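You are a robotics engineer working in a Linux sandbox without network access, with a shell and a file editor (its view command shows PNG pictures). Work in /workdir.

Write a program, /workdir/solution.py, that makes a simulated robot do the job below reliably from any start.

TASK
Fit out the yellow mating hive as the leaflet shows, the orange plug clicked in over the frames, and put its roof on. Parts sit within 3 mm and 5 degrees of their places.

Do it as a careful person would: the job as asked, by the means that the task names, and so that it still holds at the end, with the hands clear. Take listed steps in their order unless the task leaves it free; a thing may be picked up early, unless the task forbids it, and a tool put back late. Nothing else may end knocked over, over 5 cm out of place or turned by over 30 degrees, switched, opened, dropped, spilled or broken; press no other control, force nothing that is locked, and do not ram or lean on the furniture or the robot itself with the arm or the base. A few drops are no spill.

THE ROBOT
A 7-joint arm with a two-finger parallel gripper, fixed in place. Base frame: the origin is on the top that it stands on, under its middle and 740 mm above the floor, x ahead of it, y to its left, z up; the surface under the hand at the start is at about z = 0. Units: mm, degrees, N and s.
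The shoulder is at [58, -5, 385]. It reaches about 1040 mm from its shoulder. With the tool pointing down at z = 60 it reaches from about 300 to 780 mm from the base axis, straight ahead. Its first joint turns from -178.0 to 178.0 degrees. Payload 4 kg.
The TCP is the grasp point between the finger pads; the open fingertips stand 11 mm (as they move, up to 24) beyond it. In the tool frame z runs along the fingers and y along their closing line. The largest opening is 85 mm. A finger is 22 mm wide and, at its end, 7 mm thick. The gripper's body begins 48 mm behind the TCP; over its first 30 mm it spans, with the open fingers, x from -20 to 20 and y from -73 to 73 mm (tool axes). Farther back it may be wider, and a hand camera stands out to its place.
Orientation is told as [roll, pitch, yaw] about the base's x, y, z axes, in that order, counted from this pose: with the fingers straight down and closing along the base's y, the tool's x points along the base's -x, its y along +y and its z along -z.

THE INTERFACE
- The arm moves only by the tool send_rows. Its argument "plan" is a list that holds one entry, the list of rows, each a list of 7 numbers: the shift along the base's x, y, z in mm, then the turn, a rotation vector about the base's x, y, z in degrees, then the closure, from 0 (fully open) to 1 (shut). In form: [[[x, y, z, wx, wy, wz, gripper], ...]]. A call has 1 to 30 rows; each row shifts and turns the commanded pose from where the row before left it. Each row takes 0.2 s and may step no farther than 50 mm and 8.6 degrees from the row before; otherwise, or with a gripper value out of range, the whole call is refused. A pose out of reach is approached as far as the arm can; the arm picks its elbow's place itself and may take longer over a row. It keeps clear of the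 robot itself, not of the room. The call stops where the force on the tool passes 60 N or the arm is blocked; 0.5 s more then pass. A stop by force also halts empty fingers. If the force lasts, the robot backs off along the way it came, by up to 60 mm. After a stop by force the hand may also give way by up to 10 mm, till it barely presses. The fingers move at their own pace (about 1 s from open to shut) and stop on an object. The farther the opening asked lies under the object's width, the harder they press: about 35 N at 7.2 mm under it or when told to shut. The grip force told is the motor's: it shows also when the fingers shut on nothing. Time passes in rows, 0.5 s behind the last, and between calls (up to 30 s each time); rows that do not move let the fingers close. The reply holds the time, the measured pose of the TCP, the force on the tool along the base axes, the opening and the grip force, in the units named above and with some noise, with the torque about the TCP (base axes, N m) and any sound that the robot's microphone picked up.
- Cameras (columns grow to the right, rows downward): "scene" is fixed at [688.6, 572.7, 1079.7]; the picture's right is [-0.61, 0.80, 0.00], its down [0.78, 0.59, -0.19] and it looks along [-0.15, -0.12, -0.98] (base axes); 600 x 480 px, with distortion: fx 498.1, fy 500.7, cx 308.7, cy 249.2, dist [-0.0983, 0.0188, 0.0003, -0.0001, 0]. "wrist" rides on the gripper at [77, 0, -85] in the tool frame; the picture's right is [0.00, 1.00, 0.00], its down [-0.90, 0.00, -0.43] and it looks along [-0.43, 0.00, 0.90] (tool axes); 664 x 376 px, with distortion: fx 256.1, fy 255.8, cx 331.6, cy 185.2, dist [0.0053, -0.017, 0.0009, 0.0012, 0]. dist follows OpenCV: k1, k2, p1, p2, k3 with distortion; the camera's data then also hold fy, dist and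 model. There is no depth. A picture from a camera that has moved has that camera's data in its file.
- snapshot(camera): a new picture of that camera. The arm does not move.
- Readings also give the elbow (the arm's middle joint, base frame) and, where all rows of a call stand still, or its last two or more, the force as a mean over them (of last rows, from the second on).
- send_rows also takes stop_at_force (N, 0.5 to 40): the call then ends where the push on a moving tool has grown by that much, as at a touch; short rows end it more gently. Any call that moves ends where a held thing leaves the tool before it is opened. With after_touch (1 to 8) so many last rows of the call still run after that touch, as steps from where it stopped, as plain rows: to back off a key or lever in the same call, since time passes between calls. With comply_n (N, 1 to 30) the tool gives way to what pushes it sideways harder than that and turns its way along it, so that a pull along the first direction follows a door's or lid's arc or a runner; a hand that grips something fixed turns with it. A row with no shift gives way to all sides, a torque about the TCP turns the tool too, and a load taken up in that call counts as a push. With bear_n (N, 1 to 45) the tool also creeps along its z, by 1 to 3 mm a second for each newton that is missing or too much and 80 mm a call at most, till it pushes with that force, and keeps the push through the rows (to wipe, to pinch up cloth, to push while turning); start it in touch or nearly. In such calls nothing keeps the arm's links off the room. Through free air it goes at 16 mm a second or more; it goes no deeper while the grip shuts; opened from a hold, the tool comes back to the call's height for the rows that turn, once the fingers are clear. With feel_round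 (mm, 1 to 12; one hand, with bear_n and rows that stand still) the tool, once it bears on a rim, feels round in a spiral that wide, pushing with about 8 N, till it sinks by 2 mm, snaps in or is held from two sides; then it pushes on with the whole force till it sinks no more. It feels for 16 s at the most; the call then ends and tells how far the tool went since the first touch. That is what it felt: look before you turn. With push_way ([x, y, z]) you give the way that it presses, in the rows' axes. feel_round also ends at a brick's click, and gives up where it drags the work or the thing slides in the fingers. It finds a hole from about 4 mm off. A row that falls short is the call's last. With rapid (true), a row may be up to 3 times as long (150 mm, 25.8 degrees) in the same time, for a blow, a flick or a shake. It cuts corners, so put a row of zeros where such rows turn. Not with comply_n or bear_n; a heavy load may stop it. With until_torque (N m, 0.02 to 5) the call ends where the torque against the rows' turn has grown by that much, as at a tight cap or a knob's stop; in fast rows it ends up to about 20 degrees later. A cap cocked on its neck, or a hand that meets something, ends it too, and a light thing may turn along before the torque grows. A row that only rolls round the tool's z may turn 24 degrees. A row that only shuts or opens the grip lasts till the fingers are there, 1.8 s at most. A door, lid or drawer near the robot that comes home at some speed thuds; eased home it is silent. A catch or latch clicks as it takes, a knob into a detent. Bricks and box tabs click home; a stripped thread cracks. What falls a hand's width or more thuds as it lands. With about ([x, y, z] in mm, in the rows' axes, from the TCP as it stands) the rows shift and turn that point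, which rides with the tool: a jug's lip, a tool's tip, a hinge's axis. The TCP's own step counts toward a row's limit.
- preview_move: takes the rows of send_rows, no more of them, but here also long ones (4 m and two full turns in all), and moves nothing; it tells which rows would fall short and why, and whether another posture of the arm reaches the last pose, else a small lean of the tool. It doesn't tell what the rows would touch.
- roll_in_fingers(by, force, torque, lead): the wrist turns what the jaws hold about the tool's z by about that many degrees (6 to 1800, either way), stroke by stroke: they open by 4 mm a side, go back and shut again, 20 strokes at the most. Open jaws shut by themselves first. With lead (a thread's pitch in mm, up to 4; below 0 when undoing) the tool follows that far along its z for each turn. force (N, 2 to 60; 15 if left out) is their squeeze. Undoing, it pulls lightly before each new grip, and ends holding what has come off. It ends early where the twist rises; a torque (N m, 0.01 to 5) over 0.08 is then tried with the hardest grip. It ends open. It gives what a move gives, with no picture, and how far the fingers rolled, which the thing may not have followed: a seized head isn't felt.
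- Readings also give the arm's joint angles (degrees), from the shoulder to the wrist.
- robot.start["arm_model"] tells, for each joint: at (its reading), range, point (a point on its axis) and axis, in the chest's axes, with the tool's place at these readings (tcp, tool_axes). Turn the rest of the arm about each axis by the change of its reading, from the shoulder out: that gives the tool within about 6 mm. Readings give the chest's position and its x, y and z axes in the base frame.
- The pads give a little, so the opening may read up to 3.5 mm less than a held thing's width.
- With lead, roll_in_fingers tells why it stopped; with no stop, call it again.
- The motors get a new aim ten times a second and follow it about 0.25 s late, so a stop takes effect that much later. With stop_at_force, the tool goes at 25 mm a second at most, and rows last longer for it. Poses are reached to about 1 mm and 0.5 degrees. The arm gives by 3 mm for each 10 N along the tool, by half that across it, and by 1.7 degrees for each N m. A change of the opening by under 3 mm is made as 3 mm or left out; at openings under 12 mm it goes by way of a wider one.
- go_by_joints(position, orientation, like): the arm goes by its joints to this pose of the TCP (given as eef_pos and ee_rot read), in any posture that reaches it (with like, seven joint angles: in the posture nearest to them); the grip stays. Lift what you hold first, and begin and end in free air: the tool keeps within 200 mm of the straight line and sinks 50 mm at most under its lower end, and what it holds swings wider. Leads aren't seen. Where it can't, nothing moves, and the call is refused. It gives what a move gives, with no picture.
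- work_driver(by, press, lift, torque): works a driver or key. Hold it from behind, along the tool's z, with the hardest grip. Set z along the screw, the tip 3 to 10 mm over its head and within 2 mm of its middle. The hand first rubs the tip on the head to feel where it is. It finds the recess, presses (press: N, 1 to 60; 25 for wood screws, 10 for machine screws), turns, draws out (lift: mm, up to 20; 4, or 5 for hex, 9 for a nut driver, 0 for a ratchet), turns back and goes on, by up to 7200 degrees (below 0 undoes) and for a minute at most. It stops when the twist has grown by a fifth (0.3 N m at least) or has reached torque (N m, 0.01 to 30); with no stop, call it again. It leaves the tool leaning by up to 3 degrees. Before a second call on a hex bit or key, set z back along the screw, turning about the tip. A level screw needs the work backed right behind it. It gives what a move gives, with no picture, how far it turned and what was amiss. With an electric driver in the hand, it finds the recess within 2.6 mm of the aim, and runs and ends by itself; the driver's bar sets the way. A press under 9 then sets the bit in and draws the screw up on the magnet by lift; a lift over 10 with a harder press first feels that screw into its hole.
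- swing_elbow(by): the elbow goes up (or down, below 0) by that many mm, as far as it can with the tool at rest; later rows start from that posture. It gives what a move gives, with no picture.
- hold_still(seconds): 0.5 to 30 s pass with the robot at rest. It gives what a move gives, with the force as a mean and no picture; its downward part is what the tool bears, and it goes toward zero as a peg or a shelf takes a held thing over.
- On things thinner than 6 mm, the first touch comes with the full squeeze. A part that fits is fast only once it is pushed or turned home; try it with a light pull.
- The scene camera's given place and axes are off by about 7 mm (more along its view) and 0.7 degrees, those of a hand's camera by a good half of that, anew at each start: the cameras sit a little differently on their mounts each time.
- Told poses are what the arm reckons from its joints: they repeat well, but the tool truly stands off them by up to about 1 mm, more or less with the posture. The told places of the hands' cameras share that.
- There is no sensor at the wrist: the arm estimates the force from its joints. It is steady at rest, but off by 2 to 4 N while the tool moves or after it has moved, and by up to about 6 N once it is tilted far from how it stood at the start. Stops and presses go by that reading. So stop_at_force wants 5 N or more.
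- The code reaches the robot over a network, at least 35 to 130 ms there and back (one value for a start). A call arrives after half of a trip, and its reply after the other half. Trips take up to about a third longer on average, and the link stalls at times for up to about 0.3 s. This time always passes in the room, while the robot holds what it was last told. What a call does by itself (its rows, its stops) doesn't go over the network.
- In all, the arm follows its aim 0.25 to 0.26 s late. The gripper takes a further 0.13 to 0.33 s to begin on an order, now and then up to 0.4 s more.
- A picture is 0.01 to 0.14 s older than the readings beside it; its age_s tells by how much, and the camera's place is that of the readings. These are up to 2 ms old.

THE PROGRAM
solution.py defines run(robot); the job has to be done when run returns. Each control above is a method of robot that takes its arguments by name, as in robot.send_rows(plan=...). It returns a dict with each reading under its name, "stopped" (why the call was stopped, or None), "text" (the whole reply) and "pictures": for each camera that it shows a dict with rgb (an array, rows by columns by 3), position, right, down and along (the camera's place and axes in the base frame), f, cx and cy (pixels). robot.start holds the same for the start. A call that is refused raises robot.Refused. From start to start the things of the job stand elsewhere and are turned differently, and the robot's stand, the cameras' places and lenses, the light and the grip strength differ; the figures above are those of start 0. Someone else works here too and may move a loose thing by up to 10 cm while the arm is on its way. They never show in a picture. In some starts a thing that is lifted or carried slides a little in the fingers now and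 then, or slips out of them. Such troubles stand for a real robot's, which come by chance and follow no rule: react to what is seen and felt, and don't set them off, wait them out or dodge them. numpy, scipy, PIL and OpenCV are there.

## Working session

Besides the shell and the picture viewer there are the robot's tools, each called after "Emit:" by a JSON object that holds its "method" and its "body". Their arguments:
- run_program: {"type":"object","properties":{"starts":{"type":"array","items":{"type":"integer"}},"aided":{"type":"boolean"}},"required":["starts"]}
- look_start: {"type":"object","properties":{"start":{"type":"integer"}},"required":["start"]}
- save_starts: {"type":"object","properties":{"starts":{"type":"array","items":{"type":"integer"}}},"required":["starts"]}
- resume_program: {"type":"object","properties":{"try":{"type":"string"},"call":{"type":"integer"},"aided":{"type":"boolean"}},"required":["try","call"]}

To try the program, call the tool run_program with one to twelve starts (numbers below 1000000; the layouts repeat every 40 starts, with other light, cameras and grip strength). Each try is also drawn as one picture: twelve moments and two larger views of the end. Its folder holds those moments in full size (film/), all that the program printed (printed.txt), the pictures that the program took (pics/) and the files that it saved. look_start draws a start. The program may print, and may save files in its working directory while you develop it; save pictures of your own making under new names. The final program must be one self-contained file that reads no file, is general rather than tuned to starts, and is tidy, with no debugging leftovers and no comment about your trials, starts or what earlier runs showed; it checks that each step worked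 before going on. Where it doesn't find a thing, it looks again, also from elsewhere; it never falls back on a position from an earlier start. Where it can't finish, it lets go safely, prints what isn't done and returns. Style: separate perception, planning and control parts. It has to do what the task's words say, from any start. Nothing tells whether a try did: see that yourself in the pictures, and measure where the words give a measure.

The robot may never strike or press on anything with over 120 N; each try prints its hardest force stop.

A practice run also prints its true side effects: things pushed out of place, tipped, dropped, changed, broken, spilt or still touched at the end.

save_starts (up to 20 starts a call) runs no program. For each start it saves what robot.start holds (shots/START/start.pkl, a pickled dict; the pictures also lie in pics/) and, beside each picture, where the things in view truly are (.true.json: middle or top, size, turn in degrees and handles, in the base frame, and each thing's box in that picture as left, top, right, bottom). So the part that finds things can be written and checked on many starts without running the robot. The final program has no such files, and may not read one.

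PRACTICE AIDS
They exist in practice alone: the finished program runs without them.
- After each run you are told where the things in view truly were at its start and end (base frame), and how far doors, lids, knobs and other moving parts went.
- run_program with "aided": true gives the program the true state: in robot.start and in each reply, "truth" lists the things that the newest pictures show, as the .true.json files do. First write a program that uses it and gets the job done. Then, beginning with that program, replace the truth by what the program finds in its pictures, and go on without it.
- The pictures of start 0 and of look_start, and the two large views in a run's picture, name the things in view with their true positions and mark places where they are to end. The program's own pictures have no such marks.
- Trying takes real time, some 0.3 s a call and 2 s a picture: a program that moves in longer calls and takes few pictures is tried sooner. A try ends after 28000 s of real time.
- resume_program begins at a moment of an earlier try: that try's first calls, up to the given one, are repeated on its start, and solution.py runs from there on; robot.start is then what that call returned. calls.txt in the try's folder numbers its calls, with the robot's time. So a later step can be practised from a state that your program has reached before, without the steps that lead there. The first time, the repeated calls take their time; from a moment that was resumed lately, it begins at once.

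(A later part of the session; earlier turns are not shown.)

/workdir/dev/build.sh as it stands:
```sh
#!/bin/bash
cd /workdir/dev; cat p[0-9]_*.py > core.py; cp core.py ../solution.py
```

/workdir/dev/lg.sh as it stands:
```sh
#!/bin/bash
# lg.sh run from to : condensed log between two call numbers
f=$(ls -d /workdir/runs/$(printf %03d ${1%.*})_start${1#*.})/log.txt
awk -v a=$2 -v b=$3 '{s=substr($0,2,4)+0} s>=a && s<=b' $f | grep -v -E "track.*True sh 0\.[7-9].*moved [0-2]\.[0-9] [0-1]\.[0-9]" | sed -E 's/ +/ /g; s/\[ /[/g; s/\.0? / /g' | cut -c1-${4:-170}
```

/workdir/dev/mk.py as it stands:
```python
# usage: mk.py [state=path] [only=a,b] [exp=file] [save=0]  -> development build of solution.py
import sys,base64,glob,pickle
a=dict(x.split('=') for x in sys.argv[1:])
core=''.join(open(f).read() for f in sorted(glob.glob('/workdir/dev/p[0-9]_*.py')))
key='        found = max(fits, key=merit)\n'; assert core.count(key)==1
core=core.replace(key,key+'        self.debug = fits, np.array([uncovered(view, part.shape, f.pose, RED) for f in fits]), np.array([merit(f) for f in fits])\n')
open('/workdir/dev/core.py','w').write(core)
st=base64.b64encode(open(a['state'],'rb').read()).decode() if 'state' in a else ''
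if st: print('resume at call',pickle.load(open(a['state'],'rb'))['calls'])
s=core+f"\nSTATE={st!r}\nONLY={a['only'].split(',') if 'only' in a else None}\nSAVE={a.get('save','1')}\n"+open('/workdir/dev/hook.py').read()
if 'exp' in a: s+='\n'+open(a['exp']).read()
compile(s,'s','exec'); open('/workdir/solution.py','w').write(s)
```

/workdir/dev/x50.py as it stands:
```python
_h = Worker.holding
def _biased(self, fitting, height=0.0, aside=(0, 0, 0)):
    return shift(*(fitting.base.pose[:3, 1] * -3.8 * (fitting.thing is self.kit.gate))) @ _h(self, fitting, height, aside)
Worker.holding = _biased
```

```bash
cd /workdir/dev; ./lg.sh 44.201 36 195 150
```

```text
[36 63s] set_opening width 50.1 F [0.1, -0.5, 1.8] 
[37 65s] > insert gate
[45 76s] gauge gate True pick 0 sh 0.84 dpart [-0.2 -0.5 -0.9 0 -0 0.1] in hive [-51.9 -86.4 124.4 6.2 0.1 0.1] TRUE[-0.7 -0.7 -0.1] 
[51 83s] gauge gate True pick 0 sh 0.85 dpart [-0.1 -0.1 0.2 -0.1 0.1 -0 ] in hive [-53 -77.2 59.5 6.6 0.3 -0.3] TRUE[-0.8 -0.4 -0.4] 
[58 90s] gauge gate True pick 0 sh 0.89 dpart [0 1.3 -0.1 1 -0 -0 ] in hive [-50.6 -74.5 43.7 7.7 -0.3 -0.2] TRUE[-0.4 -0.4 -0.3] 
[60 94s] > verify gate
[63 96s] END cpu 5 shots 7
```

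```bash
cd /workdir/dev; sed -i 's/-3.8/-5.8/' x50.py; python mk.py state=../runs/041_start201/s_gate.pkl only=gate exp=x50.py
```

```text
resume at call 14
```

Emit:
{"method": "resume_program", "body": {"try": "041_start201", "call": 14, "aided": true}}

```text
start 201: the program ran to its end; ended at 126 s after 81 calls; force stops 0; side effects: none; picture: runs/045_start201/film.png
truly, at the start (base frame, mm): yellow mating hive middle [507.0, 445.0, 57.0], turned -174.0 degrees; little comb frame middle [302.0, 510.0, 51.0], turned -176.0 degrees; little comb frame middle [262.0, 508.0, 51.0], turned -176.0 degrees; little comb frame middle [222.0, 505.0, 51.0], turned -176.0 degrees; little comb frame middle [182.0, 502.0, 51.0], turned -176.0 degrees; white queen excluder middle [144.0, 500.0, 55.0], turned -176.0 degrees; red entrance gate middle [157.0, 303.0, 3.0], turned -120.0 degrees; blue bee feeder middle [332.0, 370.0, 45.0], turned -1.0 degrees; plywood crown board middle [843.0, 312.0, 12.0], turned -178.0 degrees; tin hive roof middle [805.0, 510.0, 31.0], turned -179.0 degrees; orange cell plug middle [560.0, 286.0, 14.0], turned 115.0 degrees; wooden plug rest middle [230.0, 295.0, 12.0], turned 180.0 degrees; slotted frame holder middle [206.0, 504.0, 15.0], turned -176.0 degrees; hive leaflet middle [517.0, 91.0, 133.0], turned 177.0 degrees
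truly, at the end (base frame, mm): yellow mating hive middle [507.0, 445.0, 57.0], turned -174.0 degrees; little comb frame middle [302.0, 510.0, 51.0], turned -176.0 degrees; little comb frame middle [262.0, 508.0, 51.0], turned -176.0 degrees; little comb frame middle [222.0, 505.0, 51.0], turned -176.0 degrees; little comb frame middle [182.0, 502.0, 51.0], turned -176.0 degrees; white queen excluder middle [144.0, 500.0, 55.0], turned -176.0 degrees; red entrance gate middle [553.0, 520.0, 52.0], turned -174.0 degrees; blue bee feeder middle [332.0, 370.0, 45.0], turned -1.0 degrees; plywood crown board middle [843.0, 312.0, 12.0], turned -178.0 degrees; tin hive roof middle [805.0, 510.0, 31.0], turned -179.0 degrees; orange cell plug middle [560.0, 286.0, 14.0], turned 115.0 degrees; slotted frame holder middle [206.0, 504.0, 15.0], turned -176.0 degrees
[ 95  126s] END cpu 11 shots 13
```

```bash
cd /workdir/dev; ./lg.sh 45.201 36 195 150
```

```text
[36 63s] set_opening width 50.1 F [-0.9, -0.3, 0.3] 
[37 65s] > insert gate
[45 76s] gauge gate True pick 0 sh 0.78 dpart [-0.3 1.9 0 1 0 -0.2] in hive [-52 -86.4 125.1 7.4 -0.1 -0.1] TRUE[0.1 0.5 -1.5] 
[51 84s] gauge gate True pick 0 sh 0.78 dpart [0.1 -0.7 -0.5 -0.5 0 -0.2] in hive [-51.7 -79 58.7 6.3 -0.2 -0.2] TRUE[-0.3 -0.2 -0.5] 
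[56 88s] ! send_rows {'stop_at_force': 7} stopped in row 5: touch [] F [0.8, -1.7, 2.2] z 139.1
[58 91s] gauge gate True pick 0 sh 0.80 dpart [0 0.8 -0.5 0.6 0 -0.2] in hive [-51.5 -78.3 54.7 7.1 -0.1 -0.4] TRUE[0.1 0.2 -0.5] 
[61 93s] gauge gate True pick 0 sh 0.87 dpart [-0.1 -0.9 -0.6 -0.6 0 -0 ] in hive [-51.9 -79 65.8 6.4 -0.1 -0.3] TRUE[-0 0 0.4] 
[67 98s] gauge gate True pick 0 sh 0.78 dpart [-0 0.3 -0.1 0.2 0 -0 ] in hive [-52.3 -79.5 58.9 6.7 -0 -0 ] TRUE[-0.4 0.4 -0 ] 
[72 102s] ! send_rows {'stop_at_force': 7} stopped in row 8: touch [] F [2.7, -2.3, 0.7] z 136.6
[74 105s] gauge gate True pick 0 sh 0.93 dpart [-0 0.7 -0 0.6 -0 0.3] in hive [-51.7 -76.5 52 6.9 -0.2 -0.1] TRUE[-0.1 0 0.3] 
[77 108s] gauge gate True pick 0 sh 0.89 dpart [0 -0.3 -0.1 -0.2 -0.1 0.1] in hive [-50.7 -76.9 63.6 6.7 -0.3 0 ] TRUE[-0.3 -0.3 0.4] 
[83 112s] gauge gate True pick 0 sh 0.85 dpart [0 1.4 0.3 1.1 -0 0 ] in hive [-51.8 -77.7 58.8 7.9 0 0.1] TRUE[-0.6 0.4 0.6] 
[90 119s] gauge gate True pick 0 sh 0.88 dpart [0.1 -0.3 -0.1 -0.2 0 -0.2] in hive [-50.9 -74.7 43.8 6.6 -0.4 -0.5] TRUE[-0.6 -0.8 0.2] 
[92 123s] > verify gate
[95 126s] END cpu 11 shots 13
```

```bash
cd /workdir/dev; ./build.sh; python lint.py; awk 'length>120' ../solution.py | wc -l; wc -l ../solution.py; cp ../solution.py final_v2.py; grep -n "open(\|pickle\|truth\|print(" ../solution.py
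```

```text
unused def run
2783 lines; long: [] triple blank 0
0
2783 ../solution.py
2781:            print(f"Stopped: {trouble}. Not done: {', '.join(name for name, _ in steps[number:])}.")
```

Emit:
{"method": "run_program", "body": {"starts": [100,101,102,103,104,105,106,107,108,109,110,111]}}

```text
start 100: the program ran to its end; ended at 1093 s after 714 calls; force stops 0; side effects: none; picture: runs/046_start100/film.png
truly, at the start (base frame, mm): yellow mating hive middle [413.0, -456.0, 57.0], turned 102.0 degrees; little comb frame middle [548.0, -258.0, 51.0], turned 96.0 degrees; little comb frame middle [544.0, -218.0, 51.0], turned 96.0 degrees; little comb frame middle [540.0, -179.0, 51.0], turned 96.0 degrees; little comb frame middle [536.0, -139.0, 51.0], turned 96.0 degrees; white queen excluder middle [532.0, -101.0, 55.0], turned 96.0 degrees; red entrance gate middle [586.0, 36.0, 3.0], turned 22.0 degrees; blue bee feeder middle [334.0, -13.0, 45.0], turned -76.0 degrees; plywood crown board middle [264.0, -803.0, 12.0], turned -60.0 degrees; tin hive roof middle [506.0, -759.0, 31.0], turned 90.0 degrees; orange cell plug middle [479.0, 14.0, 14.0], turned 153.0 degrees; hive leaflet middle [98.0, -412.0, 133.0], turned 87.0 degrees; wooden plug rest middle [295.0, -180.0, 12.0], turned 90.0 degrees; slotted frame holder middle [539.0, -163.0, 15.0], turned 96.0 degrees
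truly, at the end (base frame, mm): yellow mating hive middle [413.0, -456.0, 57.0], turned 102.0 degrees; red entrance gate middle [492.0, -491.0, 52.0], turned 102.0 degrees; tin hive roof middle [397.0, -459.0, 133.0], turned 102.0 degrees; hive leaflet middle [98.0, -412.0, 133.0], turned 87.0 degrees; wooden plug rest middle [295.0, -180.0, 12.0], turned 90.0 degrees; slotted frame holder middle [539.0, -163.0, 15.0], turned 96.0 degrees

start 101: the program ran to its end; ended at 633 s after 505 calls; force stops 0; side effects: none; picture: runs/046_start101/film.png
truly, at the start (base frame, mm): yellow mating hive middle [478.0, 409.0, 57.0], turned 164.0 degrees; little comb frame middle [273.0, 465.0, 51.0], turned -172.0 degrees; little comb frame middle [233.0, 459.0, 51.0], turned -172.0 degrees; little comb frame middle [194.0, 453.0, 51.0], turned -172.0 degrees; little comb frame middle [154.0, 448.0, 51.0], turned -172.0 degrees; white queen excluder middle [117.0, 442.0, 55.0], turned -172.0 degrees; red entrance gate middle [141.0, 264.0, 3.0], turned 89.0 degrees; blue bee feeder middle [353.0, 175.0, 45.0], turned -86.0 degrees; plywood crown board middle [829.0, 190.0, 12.0], turned 55.0 degrees; tin hive roof middle [820.0, 445.0, 31.0], turned -3.0 degrees; orange cell plug middle [95.0, 339.0, 14.0], turned 86.0 degrees; hive leaflet middle [396.0, -14.0, 133.0], turned 176.0 degrees; wooden plug rest middle [230.0, 195.0, 12.0], turned 180.0 degrees
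truly, at the end (base frame, mm): yellow mating hive middle [478.0, 409.0, 57.0], turned 164.0 degrees; red entrance gate middle [548.0, 462.0, 52.0], turned 164.0 degrees; tin hive roof middle [475.0, 395.0, 133.0], turned -16.0 degrees; slotted frame holder middle [178.0, 451.0, 15.0], turned -172.0 degrees; wooden plug rest middle [230.0, 195.0, 12.0], turned 180.0 degrees

start 102: the program ran to its end; ended at 821 s after 569 calls; force stops 0; side effects: none; picture: runs/046_start102/film.png
truly, at the start (base frame, mm): yellow mating hive middle [594.0, -86.0, 57.0], turned -153.0 degrees; little comb frame middle [540.0, 176.0, 51.0], turned 133.0 degrees; little comb frame middle [512.0, 205.0, 51.0], turned 133.0 degrees; little comb frame middle [485.0, 234.0, 51.0], turned 133.0 degrees; little comb frame middle [458.0, 263.0, 51.0], turned 133.0 degrees; white queen excluder middle [431.0, 291.0, 55.0], turned 133.0 degrees; red entrance gate middle [455.0, 43.0, 3.0], turned 163.0 degrees; blue bee feeder middle [350.0, 123.0, 45.0], turned 53.0 degrees; plywood crown board middle [768.0, -342.0, 12.0], turned -43.0 degrees; tin hive roof middle [913.0, -204.0, 31.0], turned 135.0 degrees; orange cell plug middle [247.0, 258.0, 14.0], turned 101.0 degrees; slotted frame holder middle [474.0, 246.0, 15.0], turned 133.0 degrees; wooden plug rest middle [301.0, 46.0, 12.0], turned 135.0 degrees
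truly, at the end (base frame, mm): yellow mating hive middle [607.0, -37.0, 57.0], turned -154.0 degrees; tin hive roof middle [612.0, -49.0, 133.0], turned -154.0 degrees; hive leaflet middle [311.0, -223.0, 133.0], turned 131.0 degrees; wooden plug rest middle [301.0, 46.0, 12.0], turned 135.0 degrees; slotted frame holder middle [474.0, 246.0, 15.0], turned 133.0 degrees

start 103: the program ran to its end; ended at 707 s after 530 calls; force stops 0; side effects: none; picture: runs/046_start103/film.png
truly, at the start (base frame, mm): yellow mating hive middle [534.0, 396.0, 57.0], turned -92.0 degrees; little comb frame middle [320.0, 535.0, 51.0], turned -174.0 degrees; little comb frame middle [280.0, 531.0, 51.0], turned -174.0 degrees; little comb frame middle [240.0, 528.0, 51.0], turned -174.0 degrees; little comb frame middle [200.0, 524.0, 51.0], turned -174.0 degrees; white queen excluder middle [163.0, 520.0, 55.0], turned -174.0 degrees; red entrance gate middle [93.0, 279.0, 3.0], turned 162.0 degrees; blue bee feeder middle [278.0, 394.0, 45.0], turned 112.0 degrees; plywood crown board middle [793.0, 325.0, 12.0], turned -178.0 degrees; tin hive roof middle [822.0, 515.0, 31.0], turned 179.0 degrees; orange cell plug middle [402.0, 424.0, 14.0], turned 19.0 degrees; slotted frame holder middle [224.0, 526.0, 15.0], turned -174.0 degrees; wooden plug rest middle [230.0, 295.0, 12.0], turned 180.0 degrees
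truly, at the end (base frame, mm): yellow mating hive middle [535.0, 396.0, 57.0], turned -92.0 degrees; red entrance gate middle [467.0, 450.0, 52.0], turned -92.0 degrees; tin hive roof middle [550.0, 395.0, 133.0], turned -92.0 degrees; hive leaflet middle [505.0, 112.0, 133.0], turned -177.0 degrees; wooden plug rest middle [230.0, 295.0, 12.0], turned 180.0 degrees

start 104: the program ran to its end; ended at 703 s after 519 calls; force stops 0; side effects: none; picture: runs/046_start104/film.png
truly, at the start (base frame, mm): yellow mating hive middle [568.0, 96.0, 57.0], turned 110.0 degrees; little comb frame middle [453.0, 241.0, 51.0], turned 135.0 degrees; little comb frame middle [424.0, 269.0, 51.0], turned 135.0 degrees; little comb frame middle [396.0, 297.0, 51.0], turned 135.0 degrees; little comb frame middle [368.0, 325.0, 51.0], turned 135.0 degrees; white queen excluder middle [341.0, 352.0, 55.0], turned 135.0 degrees; red entrance gate middle [199.0, 443.0, 3.0], turned 19.0 degrees; blue bee feeder middle [390.0, -23.0, 45.0], turned 143.0 degrees; plywood crown board middle [670.0, -347.0, 12.0], turned 21.0 degrees; tin hive roof middle [821.0, -128.0, 31.0], turned 136.0 degrees; orange cell plug middle [314.0, 186.0, 14.0], turned -59.0 degrees; slotted frame holder middle [385.0, 308.0, 15.0], turned 135.0 degrees
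truly, at the end (base frame, mm): yellow mating hive middle [567.0, 96.0, 57.0], turned 110.0 degrees; red entrance gate middle [651.0, 70.0, 52.0], turned 110.0 degrees; tin hive roof middle [553.0, 93.0, 133.0], turned 110.0 degrees; slotted frame holder middle [385.0, 308.0, 15.0], turned 135.0 degrees; wooden plug rest middle [230.0, 117.0, 12.0], turned 135.0 degrees; hive leaflet middle [285.0, -204.0, 133.0], turned 129.0 degrees

start 105: the program ran to its end; ended at 801 s after 562 calls; force stops 0; side effects: none; picture: runs/046_start105/film.png
truly, at the start (base frame, mm): yellow mating hive middle [504.0, 479.0, 57.0], turned 88.0 degrees; little comb frame middle [299.0, 558.0, 51.0], turned 179.0 degrees; little comb frame middle [259.0, 559.0, 51.0], turned 179.0 degrees; little comb frame middle [219.0, 560.0, 51.0], turned 179.0 degrees; little comb frame middle [179.0, 560.0, 51.0], turned 179.0 degrees; white queen excluder middle [141.0, 561.0, 55.0], turned 179.0 degrees; red entrance gate middle [317.0, 395.0, 3.0], turned -58.0 degrees; blue bee feeder middle [148.0, 300.0, 45.0], turned -19.0 degrees; plywood crown board middle [828.0, 322.0, 12.0], turned -162.0 degrees; tin hive roof middle [837.0, 529.0, 31.0], turned 177.0 degrees; orange cell plug middle [371.0, 529.0, 14.0], turned -145.0 degrees; slotted frame holder middle [203.0, 560.0, 15.0], turned 179.0 degrees; wooden plug rest middle [230.0, 295.0, 12.0], turned 180.0 degrees
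truly, at the end (base frame, mm): yellow mating hive middle [503.0, 480.0, 57.0], turned 88.0 degrees; tin hive roof middle [487.0, 481.0, 133.0], turned -91.0 degrees; wooden plug rest middle [230.0, 295.0, 12.0], turned 180.0 degrees; slotted frame holder middle [203.0, 560.0, 15.0], turned 179.0 degrees; hive leaflet middle [579.0, 70.0, 133.0], turned -179.0 degrees

start 106: the program ran to its end; ended at 809 s after 572 calls; force stops 0; side effects: none; picture: runs/046_start106/film.png
truly, at the start (base frame, mm): yellow mating hive middle [574.0, 488.0, 57.0], turned -175.0 degrees; little comb frame middle [398.0, 535.0, 51.0], turned 171.0 degrees; little comb frame middle [359.0, 542.0, 51.0], turned 171.0 degrees; little comb frame middle [319.0, 548.0, 51.0], turned 171.0 degrees; little comb frame middle [280.0, 554.0, 51.0], turned 171.0 degrees; white queen excluder middle [242.0, 560.0, 55.0], turned 171.0 degrees; red entrance gate middle [275.0, 400.0, 3.0], turned 44.0 degrees; blue bee feeder middle [97.0, 296.0, 45.0], turned -146.0 degrees; plywood crown board middle [821.0, 201.0, 12.0], turned -171.0 degrees; tin hive roof middle [864.0, 545.0, 31.0], turned -180.0 degrees; orange cell plug middle [539.0, 290.0, 14.0], turned -153.0 degrees; hive leaflet middle [433.0, 95.0, 133.0], turned 176.0 degrees
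truly, at the end (base frame, mm): yellow mating hive middle [575.0, 488.0, 57.0], turned -175.0 degrees; red entrance gate middle [621.0, 562.0, 52.0], turned -175.0 degrees; tin hive roof middle [576.0, 472.0, 133.0], turned -175.0 degrees; slotted frame holder middle [303.0, 550.0, 15.0], turned 171.0 degrees; wooden plug rest middle [280.0, 295.0, 12.0], turned 180.0 degrees; hive leaflet middle [433.0, 95.0, 133.0], turned 176.0 degrees

start 107: the program ran to its end; ended at 725 s after 527 calls; force stops 0; side effects: none; picture: runs/046_start107/film.png
truly, at the start (base frame, mm): yellow mating hive middle [472.0, 499.0, 57.0], turned -173.0 degrees; little comb frame middle [254.0, 527.0, 51.0], turned -168.0 degrees; little comb frame middle [215.0, 519.0, 51.0], turned -168.0 degrees; little comb frame middle [176.0, 511.0, 51.0], turned -168.0 degrees; little comb frame middle [137.0, 503.0, 51.0], turned -168.0 degrees; white queen excluder middle [100.0, 495.0, 55.0], turned -168.0 degrees; red entrance gate middle [153.0, 263.0, 3.0], turned -171.0 degrees; blue bee feeder middle [399.0, 301.0, 45.0], turned 6.0 degrees; plywood crown board middle [836.0, 304.0, 12.0], turned -179.0 degrees; tin hive roof middle [767.0, 522.0, 31.0], turned -170.0 degrees; orange cell plug middle [639.0, 303.0, 14.0], turned -28.0 degrees; wooden plug rest middle [230.0, 295.0, 12.0], turned 180.0 degrees; slotted frame holder middle [161.0, 508.0, 15.0], turned -168.0 degrees
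truly, at the end (base frame, mm): yellow mating hive middle [473.0, 498.0, 57.0], turned -173.0 degrees; red entrance gate middle [515.0, 574.0, 52.0], turned -173.0 degrees; tin hive roof middle [475.0, 483.0, 133.0], turned -173.0 degrees; slotted frame holder middle [160.0, 508.0, 15.0], turned -168.0 degrees

start 108: the program ran to its end; ended at 631 s after 493 calls; force stops 0; side effects: none; picture: runs/046_start108/film.png
truly, at the start (base frame, mm): yellow mating hive middle [547.0, 68.0, 57.0], turned 140.0 degrees; little comb frame middle [463.0, 244.0, 51.0], turned 135.0 degrees; little comb frame middle [435.0, 272.0, 51.0], turned 135.0 degrees; little comb frame middle [407.0, 300.0, 51.0], turned 135.0 degrees; little comb frame middle [378.0, 328.0, 51.0], turned 135.0 degrees; white queen excluder middle [351.0, 355.0, 55.0], turned 135.0 degrees; red entrance gate middle [140.0, 316.0, 3.0], turned 111.0 degrees; blue bee feeder middle [320.0, 190.0, 45.0], turned 74.0 degrees; plywood crown board middle [652.0, -265.0, 12.0], turned 131.0 degrees; tin hive roof middle [835.0, -151.0, 31.0], turned 131.0 degrees; orange cell plug middle [242.0, 382.0, 14.0], turned 33.0 degrees; hive leaflet middle [337.0, -283.0, 133.0], turned 126.0 degrees; wooden plug rest middle [230.0, 117.0, 12.0], turned 135.0 degrees
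truly, at the end (base frame, mm): yellow mating hive middle [547.0, 68.0, 57.0], turned 140.0 degrees; red entrance gate middle [632.0, 88.0, 52.0], turned 140.0 degrees; tin hive roof middle [537.0, 56.0, 133.0], turned 140.0 degrees; slotted frame holder middle [395.0, 312.0, 15.0], turned 135.0 degrees; wooden plug rest middle [230.0, 117.0, 12.0], turned 135.0 degrees; hive leaflet middle [337.0, -283.0, 133.0], turned 126.0 degrees

start 109: the program ran to its end; ended at 757 s after 544 calls; force stops 0; side effects: none; picture: runs/046_start109/film.png
truly, at the start (base frame, mm): yellow mating hive middle [507.0, 394.0, 57.0], turned 9.0 degrees; little comb frame middle [245.0, 508.0, 51.0], turned 164.0 degrees; little comb frame middle [207.0, 518.0, 51.0], turned 164.0 degrees; little comb frame middle [168.0, 529.0, 51.0], turned 164.0 degrees; little comb frame middle [130.0, 540.0, 51.0], turned 164.0 degrees; white queen excluder middle [93.0, 550.0, 55.0], turned 164.0 degrees; red entrance gate middle [421.0, 565.0, 3.0], turned -126.0 degrees; blue bee feeder middle [193.0, 382.0, 45.0], turned 69.0 degrees; plywood crown board middle [926.0, 268.0, 12.0], turned 90.0 degrees; tin hive roof middle [816.0, 539.0, 31.0], turned 176.0 degrees; orange cell plug middle [377.0, 241.0, 14.0], turned -93.0 degrees; slotted frame holder middle [153.0, 533.0, 15.0], turned 164.0 degrees; wooden plug rest middle [230.0, 295.0, 12.0], turned 180.0 degrees
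truly, at the end (base frame, mm): yellow mating hive middle [507.0, 395.0, 57.0], turned 9.0 degrees; tin hive roof middle [505.0, 409.0, 133.0], turned -171.0 degrees; hive leaflet middle [447.0, 69.0, 133.0], turned 174.0 degrees; wooden plug rest middle [230.0, 295.0, 12.0], turned 180.0 degrees

start 110: the program crashed; ended at 851 s after 577 calls; force stops 0; side effects: none; picture: runs/046_start110/film.png
truly, at the start (base frame, mm): yellow mating hive middle [560.0, 473.0, 57.0], turned 175.0 degrees; little comb frame middle [321.0, 542.0, 51.0], turned -162.0 degrees; little comb frame middle [283.0, 530.0, 51.0], turned -162.0 degrees; little comb frame middle [245.0, 517.0, 51.0], turned -162.0 degrees; little comb frame middle [207.0, 505.0, 51.0], turned -162.0 degrees; white queen excluder middle [170.0, 493.0, 55.0], turned -162.0 degrees; red entrance gate middle [97.0, 358.0, 3.0], turned 95.0 degrees; blue bee feeder middle [444.0, 282.0, 45.0], turned -139.0 degrees; plywood crown board middle [894.0, 203.0, 12.0], turned -106.0 degrees; tin hive roof middle [893.0, 518.0, 31.0], turned -177.0 degrees; orange cell plug middle [219.0, 262.0, 14.0], turned -64.0 degrees; slotted frame holder middle [229.0, 512.0, 15.0], turned -162.0 degrees
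truly, at the end (base frame, mm): yellow mating hive middle [560.0, 471.0, 57.0], turned 174.0 degrees; red entrance gate middle [620.0, 535.0, 52.0], turned 174.0 degrees; plywood crown board middle [558.0, 456.0, 120.0], turned 174.0 degrees; tin hive roof middle [743.0, 406.0, 100.0], turned -165.0 degrees; hive leaflet middle [486.0, 92.0, 133.0], turned -177.0 degrees; wooden plug rest middle [280.0, 295.0, 12.0], turned 180.0 degrees
Traceback (most recent call last):
  File "solution.py", line 2779, in run
    step()
    ~~~~^^
  File "solution.py", line 2632, in persist
    if move(*arguments) is not False:
       ~~~~^^^^^^^^^^^^
  File "solution.py", line 2727, in complete
    self.advance(missing[0])
    ~~~~~~~~~~~~^^^^^^^^^^^^
  File "solution.py", line 2697, in advance
    self.locate(thing)
    ~~~~~~~~~~~^^^^^^^
  File "solution.py", line 2402, in locate
    self.hunt(other)
    ~~~~~~~~~^^^^^^^
  File "solution.py", line 2376, in hunt
    self.examine(site, thing)
    ~~~~~~~~~~~~^^^^^^^^^^^^^
  File "solution.py", line 2361, in examine
    kit.recover(views, site)
    ~~~~~~~~~~~^^^^^^^^^^^^^
  File "solution.py", line 1368, in recover
    thing.lose()
    ~~~~~~~~~~^^
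  File "solution.py", line 386, in lose
    self.hints, self.astray = self.hints + [self.pose], True
                                            ^^^^^^^^^
  File "solution.py", line 363, in pose
    return self.local if self.carrier is None else self.carrier.pose @ self.local
                                                   ~~~~~~~~~~~~~~~~~~^~~~~~~~~~~~
ValueError: matmul: Input operand 0 does not have enough dimensions (has 0, gufunc core with signature (n?,k),(k,m?)->(n?,m?) requires 1)

start 111: the program ran to its end; ended at 733 s after 528 calls; force stops 0; side effects: none; picture: runs/046_start111/film.png
truly, at the start (base frame, mm): yellow mating hive middle [500.0, -383.0, 57.0], turned 96.0 degrees; little comb frame middle [552.0, -176.0, 51.0], turned 96.0 degrees; little comb frame middle [548.0, -136.0, 51.0], turned 96.0 degrees; little comb frame middle [543.0, -96.0, 51.0], turned 96.0 degrees; little comb frame middle [539.0, -56.0, 51.0], turned 96.0 degrees; white queen excluder middle [535.0, -19.0, 55.0], turned 96.0 degrees; red entrance gate middle [551.0, -228.0, 3.0], turned -87.0 degrees; blue bee feeder middle [272.0, -407.0, 45.0], turned -130.0 degrees; plywood crown board middle [287.0, -807.0, 12.0], turned 38.0 degrees; tin hive roof middle [539.0, -716.0, 31.0], turned 92.0 degrees; orange cell plug middle [429.0, -56.0, 14.0], turned 42.0 degrees; wooden plug rest middle [295.0, -130.0, 12.0], turned 90.0 degrees; slotted frame holder middle [541.0, -80.0, 15.0], turned 96.0 degrees
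truly, at the end (base frame, mm): yellow mating hive middle [500.0, -420.0, 57.0], turned 108.0 degrees; red entrance gate middle [583.0, -448.0, 52.0], turned 108.0 degrees; tin hive roof middle [486.0, -424.0, 133.0], turned 108.0 degrees; wooden plug rest middle [295.0, -130.0, 12.0], turned 90.0 degrees; slotted frame holder middle [541.0, -80.0, 15.0], turned 96.0 degrees
```

```bash
cd /workdir/dev; sed -n 345,420p ../solution.py; sed -n 1335,1385p ../solution.py; tail -60 ../runs/046_start110/calls.txt | cut -c1-200
```

```text
        self.handles, self.spares = tuple(handles), tuple(spares)
        self.rests = [shift(z=-carry(rest, shape.skin(6))[:, 2].min()) @ rest for rest in rests]
        self.twins = [np.eye(4)] + [turn(z=180)] * (period < 360)
        self.attitudes = np.array([rest @ twin for rest in self.rests
                                   for twin in self.twins[:1 if abs(rest[2, 2]) > 0.999 else 2]])
        self.carrier, self.local = None, None
        self.seat = None  # its slot in its carrier
        self.sure = False  # whether a close picture has shown it where it is
        self.last = None  # where it was before it was lost
        self.astray = False  # whether it may lie anyhow, after it has been lost
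        self.hints = []  # poses near which it may have come to lie

    @property
    def known(self):
        return self.local is not None and (self.carrier is None or self.carrier.known)

    @property
    def pose(self):
        return self.local if self.carrier is None else self.carrier.pose @ self.local

    @pose.setter
    def pose(self, pose):
        self.local, self.last = pose if self.carrier is None else inverse(self.carrier.pose) @ pose, None

    @property
    def centre(self):
        return carry(self.pose, self.shape.centre)

    def ride(self, carrier, seat=None):
        pose = self.pose
        self.carrier, self.seat = carrier, seat
        self.pose = pose

    def rides(self, other):
        return self.carrier is not None and (self.carrier is other or self.carrier.rides(other))

    def swap(self, other):
        """Change places with a thing that looks the same."""
        self.__dict__, other.__dict__ = dict(vars(other), name=self.name), dict(vars(self), name=other.name)

    def lose(self):
        self.hints, self.astray = self.hints + [self.pose], True
        self.last, self.carrier, self.local, self.seat, self.sure = self.pose, None, None, None, False

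    def doubt(self):
        """Note that the thing is not where it was thought to be; one that was not on the table may be anywhere."""
        self.sure = False
        if self.known and (self.carrier is not None or self.levelled(self.pose) is None):
            self.lose()

    def squared(self, pose):
        """A round thing's pose, named so that its y lies level, across the line from the robot if it stands upright."""
        across = np.cross(UP, pose[:3, 2] if abs(pose[2, 2]) < 0.97 else pose[:3, 3])
        return pose if self.period else pose @ turn(z=heading(across @ pose[:3, :3]) - 90)

    def offset(self, a, b):
        """Distance of the middle and angle between two poses of the thing, up to its symmetry."""
        distance = np.linalg.norm(carry(a, self.shape.centre) - carry(b, self.shape.centre))
        if self.period == 0:
            return distance, np.degrees(np.arccos(np.clip(a[:3, 2] @ b[:3, 2], -1, 1)))
        return distance, min(apart(a @ twin, b)[1] for twin in self.twins)

    def levelled(self, pose):
        """The nearest pose in which the thing rests on the table, or None if this one is far from any."""
        middle = carry(pose, self.shape.centre)
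        for rest, twin in itertools.product(self.rests, self.twins):
            up, height = (rest @ twin)[2, :3], carry(rest, self.shape.centre)[2]
            if self.period == 0:
                up = np.r_[unit(pose[2, :2]) * np.hypot(*up[:2]), up[2]]
            tilt = np.degrees(np.cross(pose[:3, :3] @ up, UP))
            if up @ pose[2, :3] > 0.998 and abs(middle[2] - height) < 3:
                return nudged(pose @ shift(*self.shape.centre), np.r_[0, 0, height - middle[2], tilt]) @ shift(
                    *-self.shape.centre)
        return None

# =============================================================================
            if 0.3 < results[0][1].share < 0.75:
                examine(nudged(results[0][1].pose @ shift(*thing.shape.centre), step) @ shift(*-thing.shape.centre))
        return results[0][1]

    def confirm(self, views, thing, enough):
        """Measure a part again; False if the pictures show its place, and too little of it there."""
        found = self.remeasure(views, thing)
        if found.count > 60 and found.share >= enough:
            thing.pose = found.pose
        return found.count <= 60 or found.share >= enough

    def rediscover(self, views, centre, shaken):
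        """Give a place to that lost part which close pictures show best; whether there is one."""
        finds = {shape: self.seek(views, thing, centre) for shape, thing in {t.shape: t for t in self.lost()}.items()}
        shape = max(finds, key=lambda shape: finds[shape].share, default=None)
        if shape is None or finds[shape].share < 0.58:
            return False
        pose = finds[shape].pose
        thing = min((thing for thing in self.lost() if thing.shape is shape),
                    key=lambda thing: min(thing.offset(thing.last, pose)[0], 25) + (thing in shaken))
        pose = self.way_up(views, thing, pose)
        level = thing.levelled(pose)
        thing.pose, thing.sure = pose if level is None else level, True
        return True

    def recover(self, views, centre):
        """Check the parts round a place, and search for all that are lost; those found may have hidden others."""
        shaken = [thing for thing in self.parts if thing.known and thing.levelled(thing.pose) is None
                  and np.linalg.norm(thing.centre[:2] - centre) < 260]
        for _ in range(2):
            shaken = [thing for thing in shaken if not self.confirm(views, thing, 0.6)]
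        states, found = {thing: dict(vars(thing)) for thing in shaken}, True
        for thing in shaken:
            thing.lose()
        while found:
            found = self.rediscover(views, centre, shaken)
            for thing in shaken:
                if not thing.known:
                    vars(thing).update(states[thing])
                    if not self.confirm(views, thing, 0.6 if found else 0.4):
                        thing.lose()

# =============================================================================
# Planning: the arm's kinematics, clearances, routes and grips
# =============================================================================

class Kinematics:
    """The arm as a chain of turning joints, stored for the upright posture in which all joints read zero."""

    def __init__(self, model, chest):
        self.low, self.high = np.array(model["range"], float).T
518 750.7 s send_rows
519 751.5 s send_rows
520 753.2 s send_rows
521 754.0 s send_rows
522 754.8 s send_rows
523 757.5 s send_rows
524 758.5 s send_rows
525 759.5 s send_rows
526 760.7 s send_rows
527 761.7 s send_rows
528 762.7 s send_rows
529 765.2 s send_rows
530 766.8 s send_rows
531 769.3 s send_rows
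532 770.1 s send_rows
533 770.2 s snapshot
534 771.2 s send_rows
535 771.3 s snapshot
536 773.9 s send_rows
537 774.8 s send_rows
538 774.9 s snapshot
539 777.9 s send_rows
540 780.9 s send_rows
541 781.8 s send_rows
542 782.6 s send_rows
543 782.7 s snapshot
544 784.4 s send_rows
545 785.3 s send_rows
546 786.2 s send_rows
547 788.5 s send_rows
548 789.3 s send_rows
549 790.2 s send_rows
550 791.1 s send_rows
551 792.9 s send_rows
552 796.0 s send_rows
553 798.6 s send_rows
554 800.2 s send_rows
555 803.5 s send_rows
556 806.5 s send_rows
557 807.3 s send_rows
558 808.1 s send_rows
559 811.7 s send_rows
560 821.7 s send_rows
561 824.3 s send_rows
562 825.1 s send_rows
563 826.0 s send_rows
564 826.1 s snapshot
565 828.5 s send_rows
566 829.3 s send_rows
567 830.1 s send_rows
568 830.2 s snapshot
569 838.4 s send_rows
570 840.0 s send_rows
571 840.9 s send_rows
572 841.7 s send_rows
573 842.0 s snapshot
574 848.8 s send_rows
575 849.6 s send_rows
576 850.4 s send_rows
577 850.5 s snapshot
```

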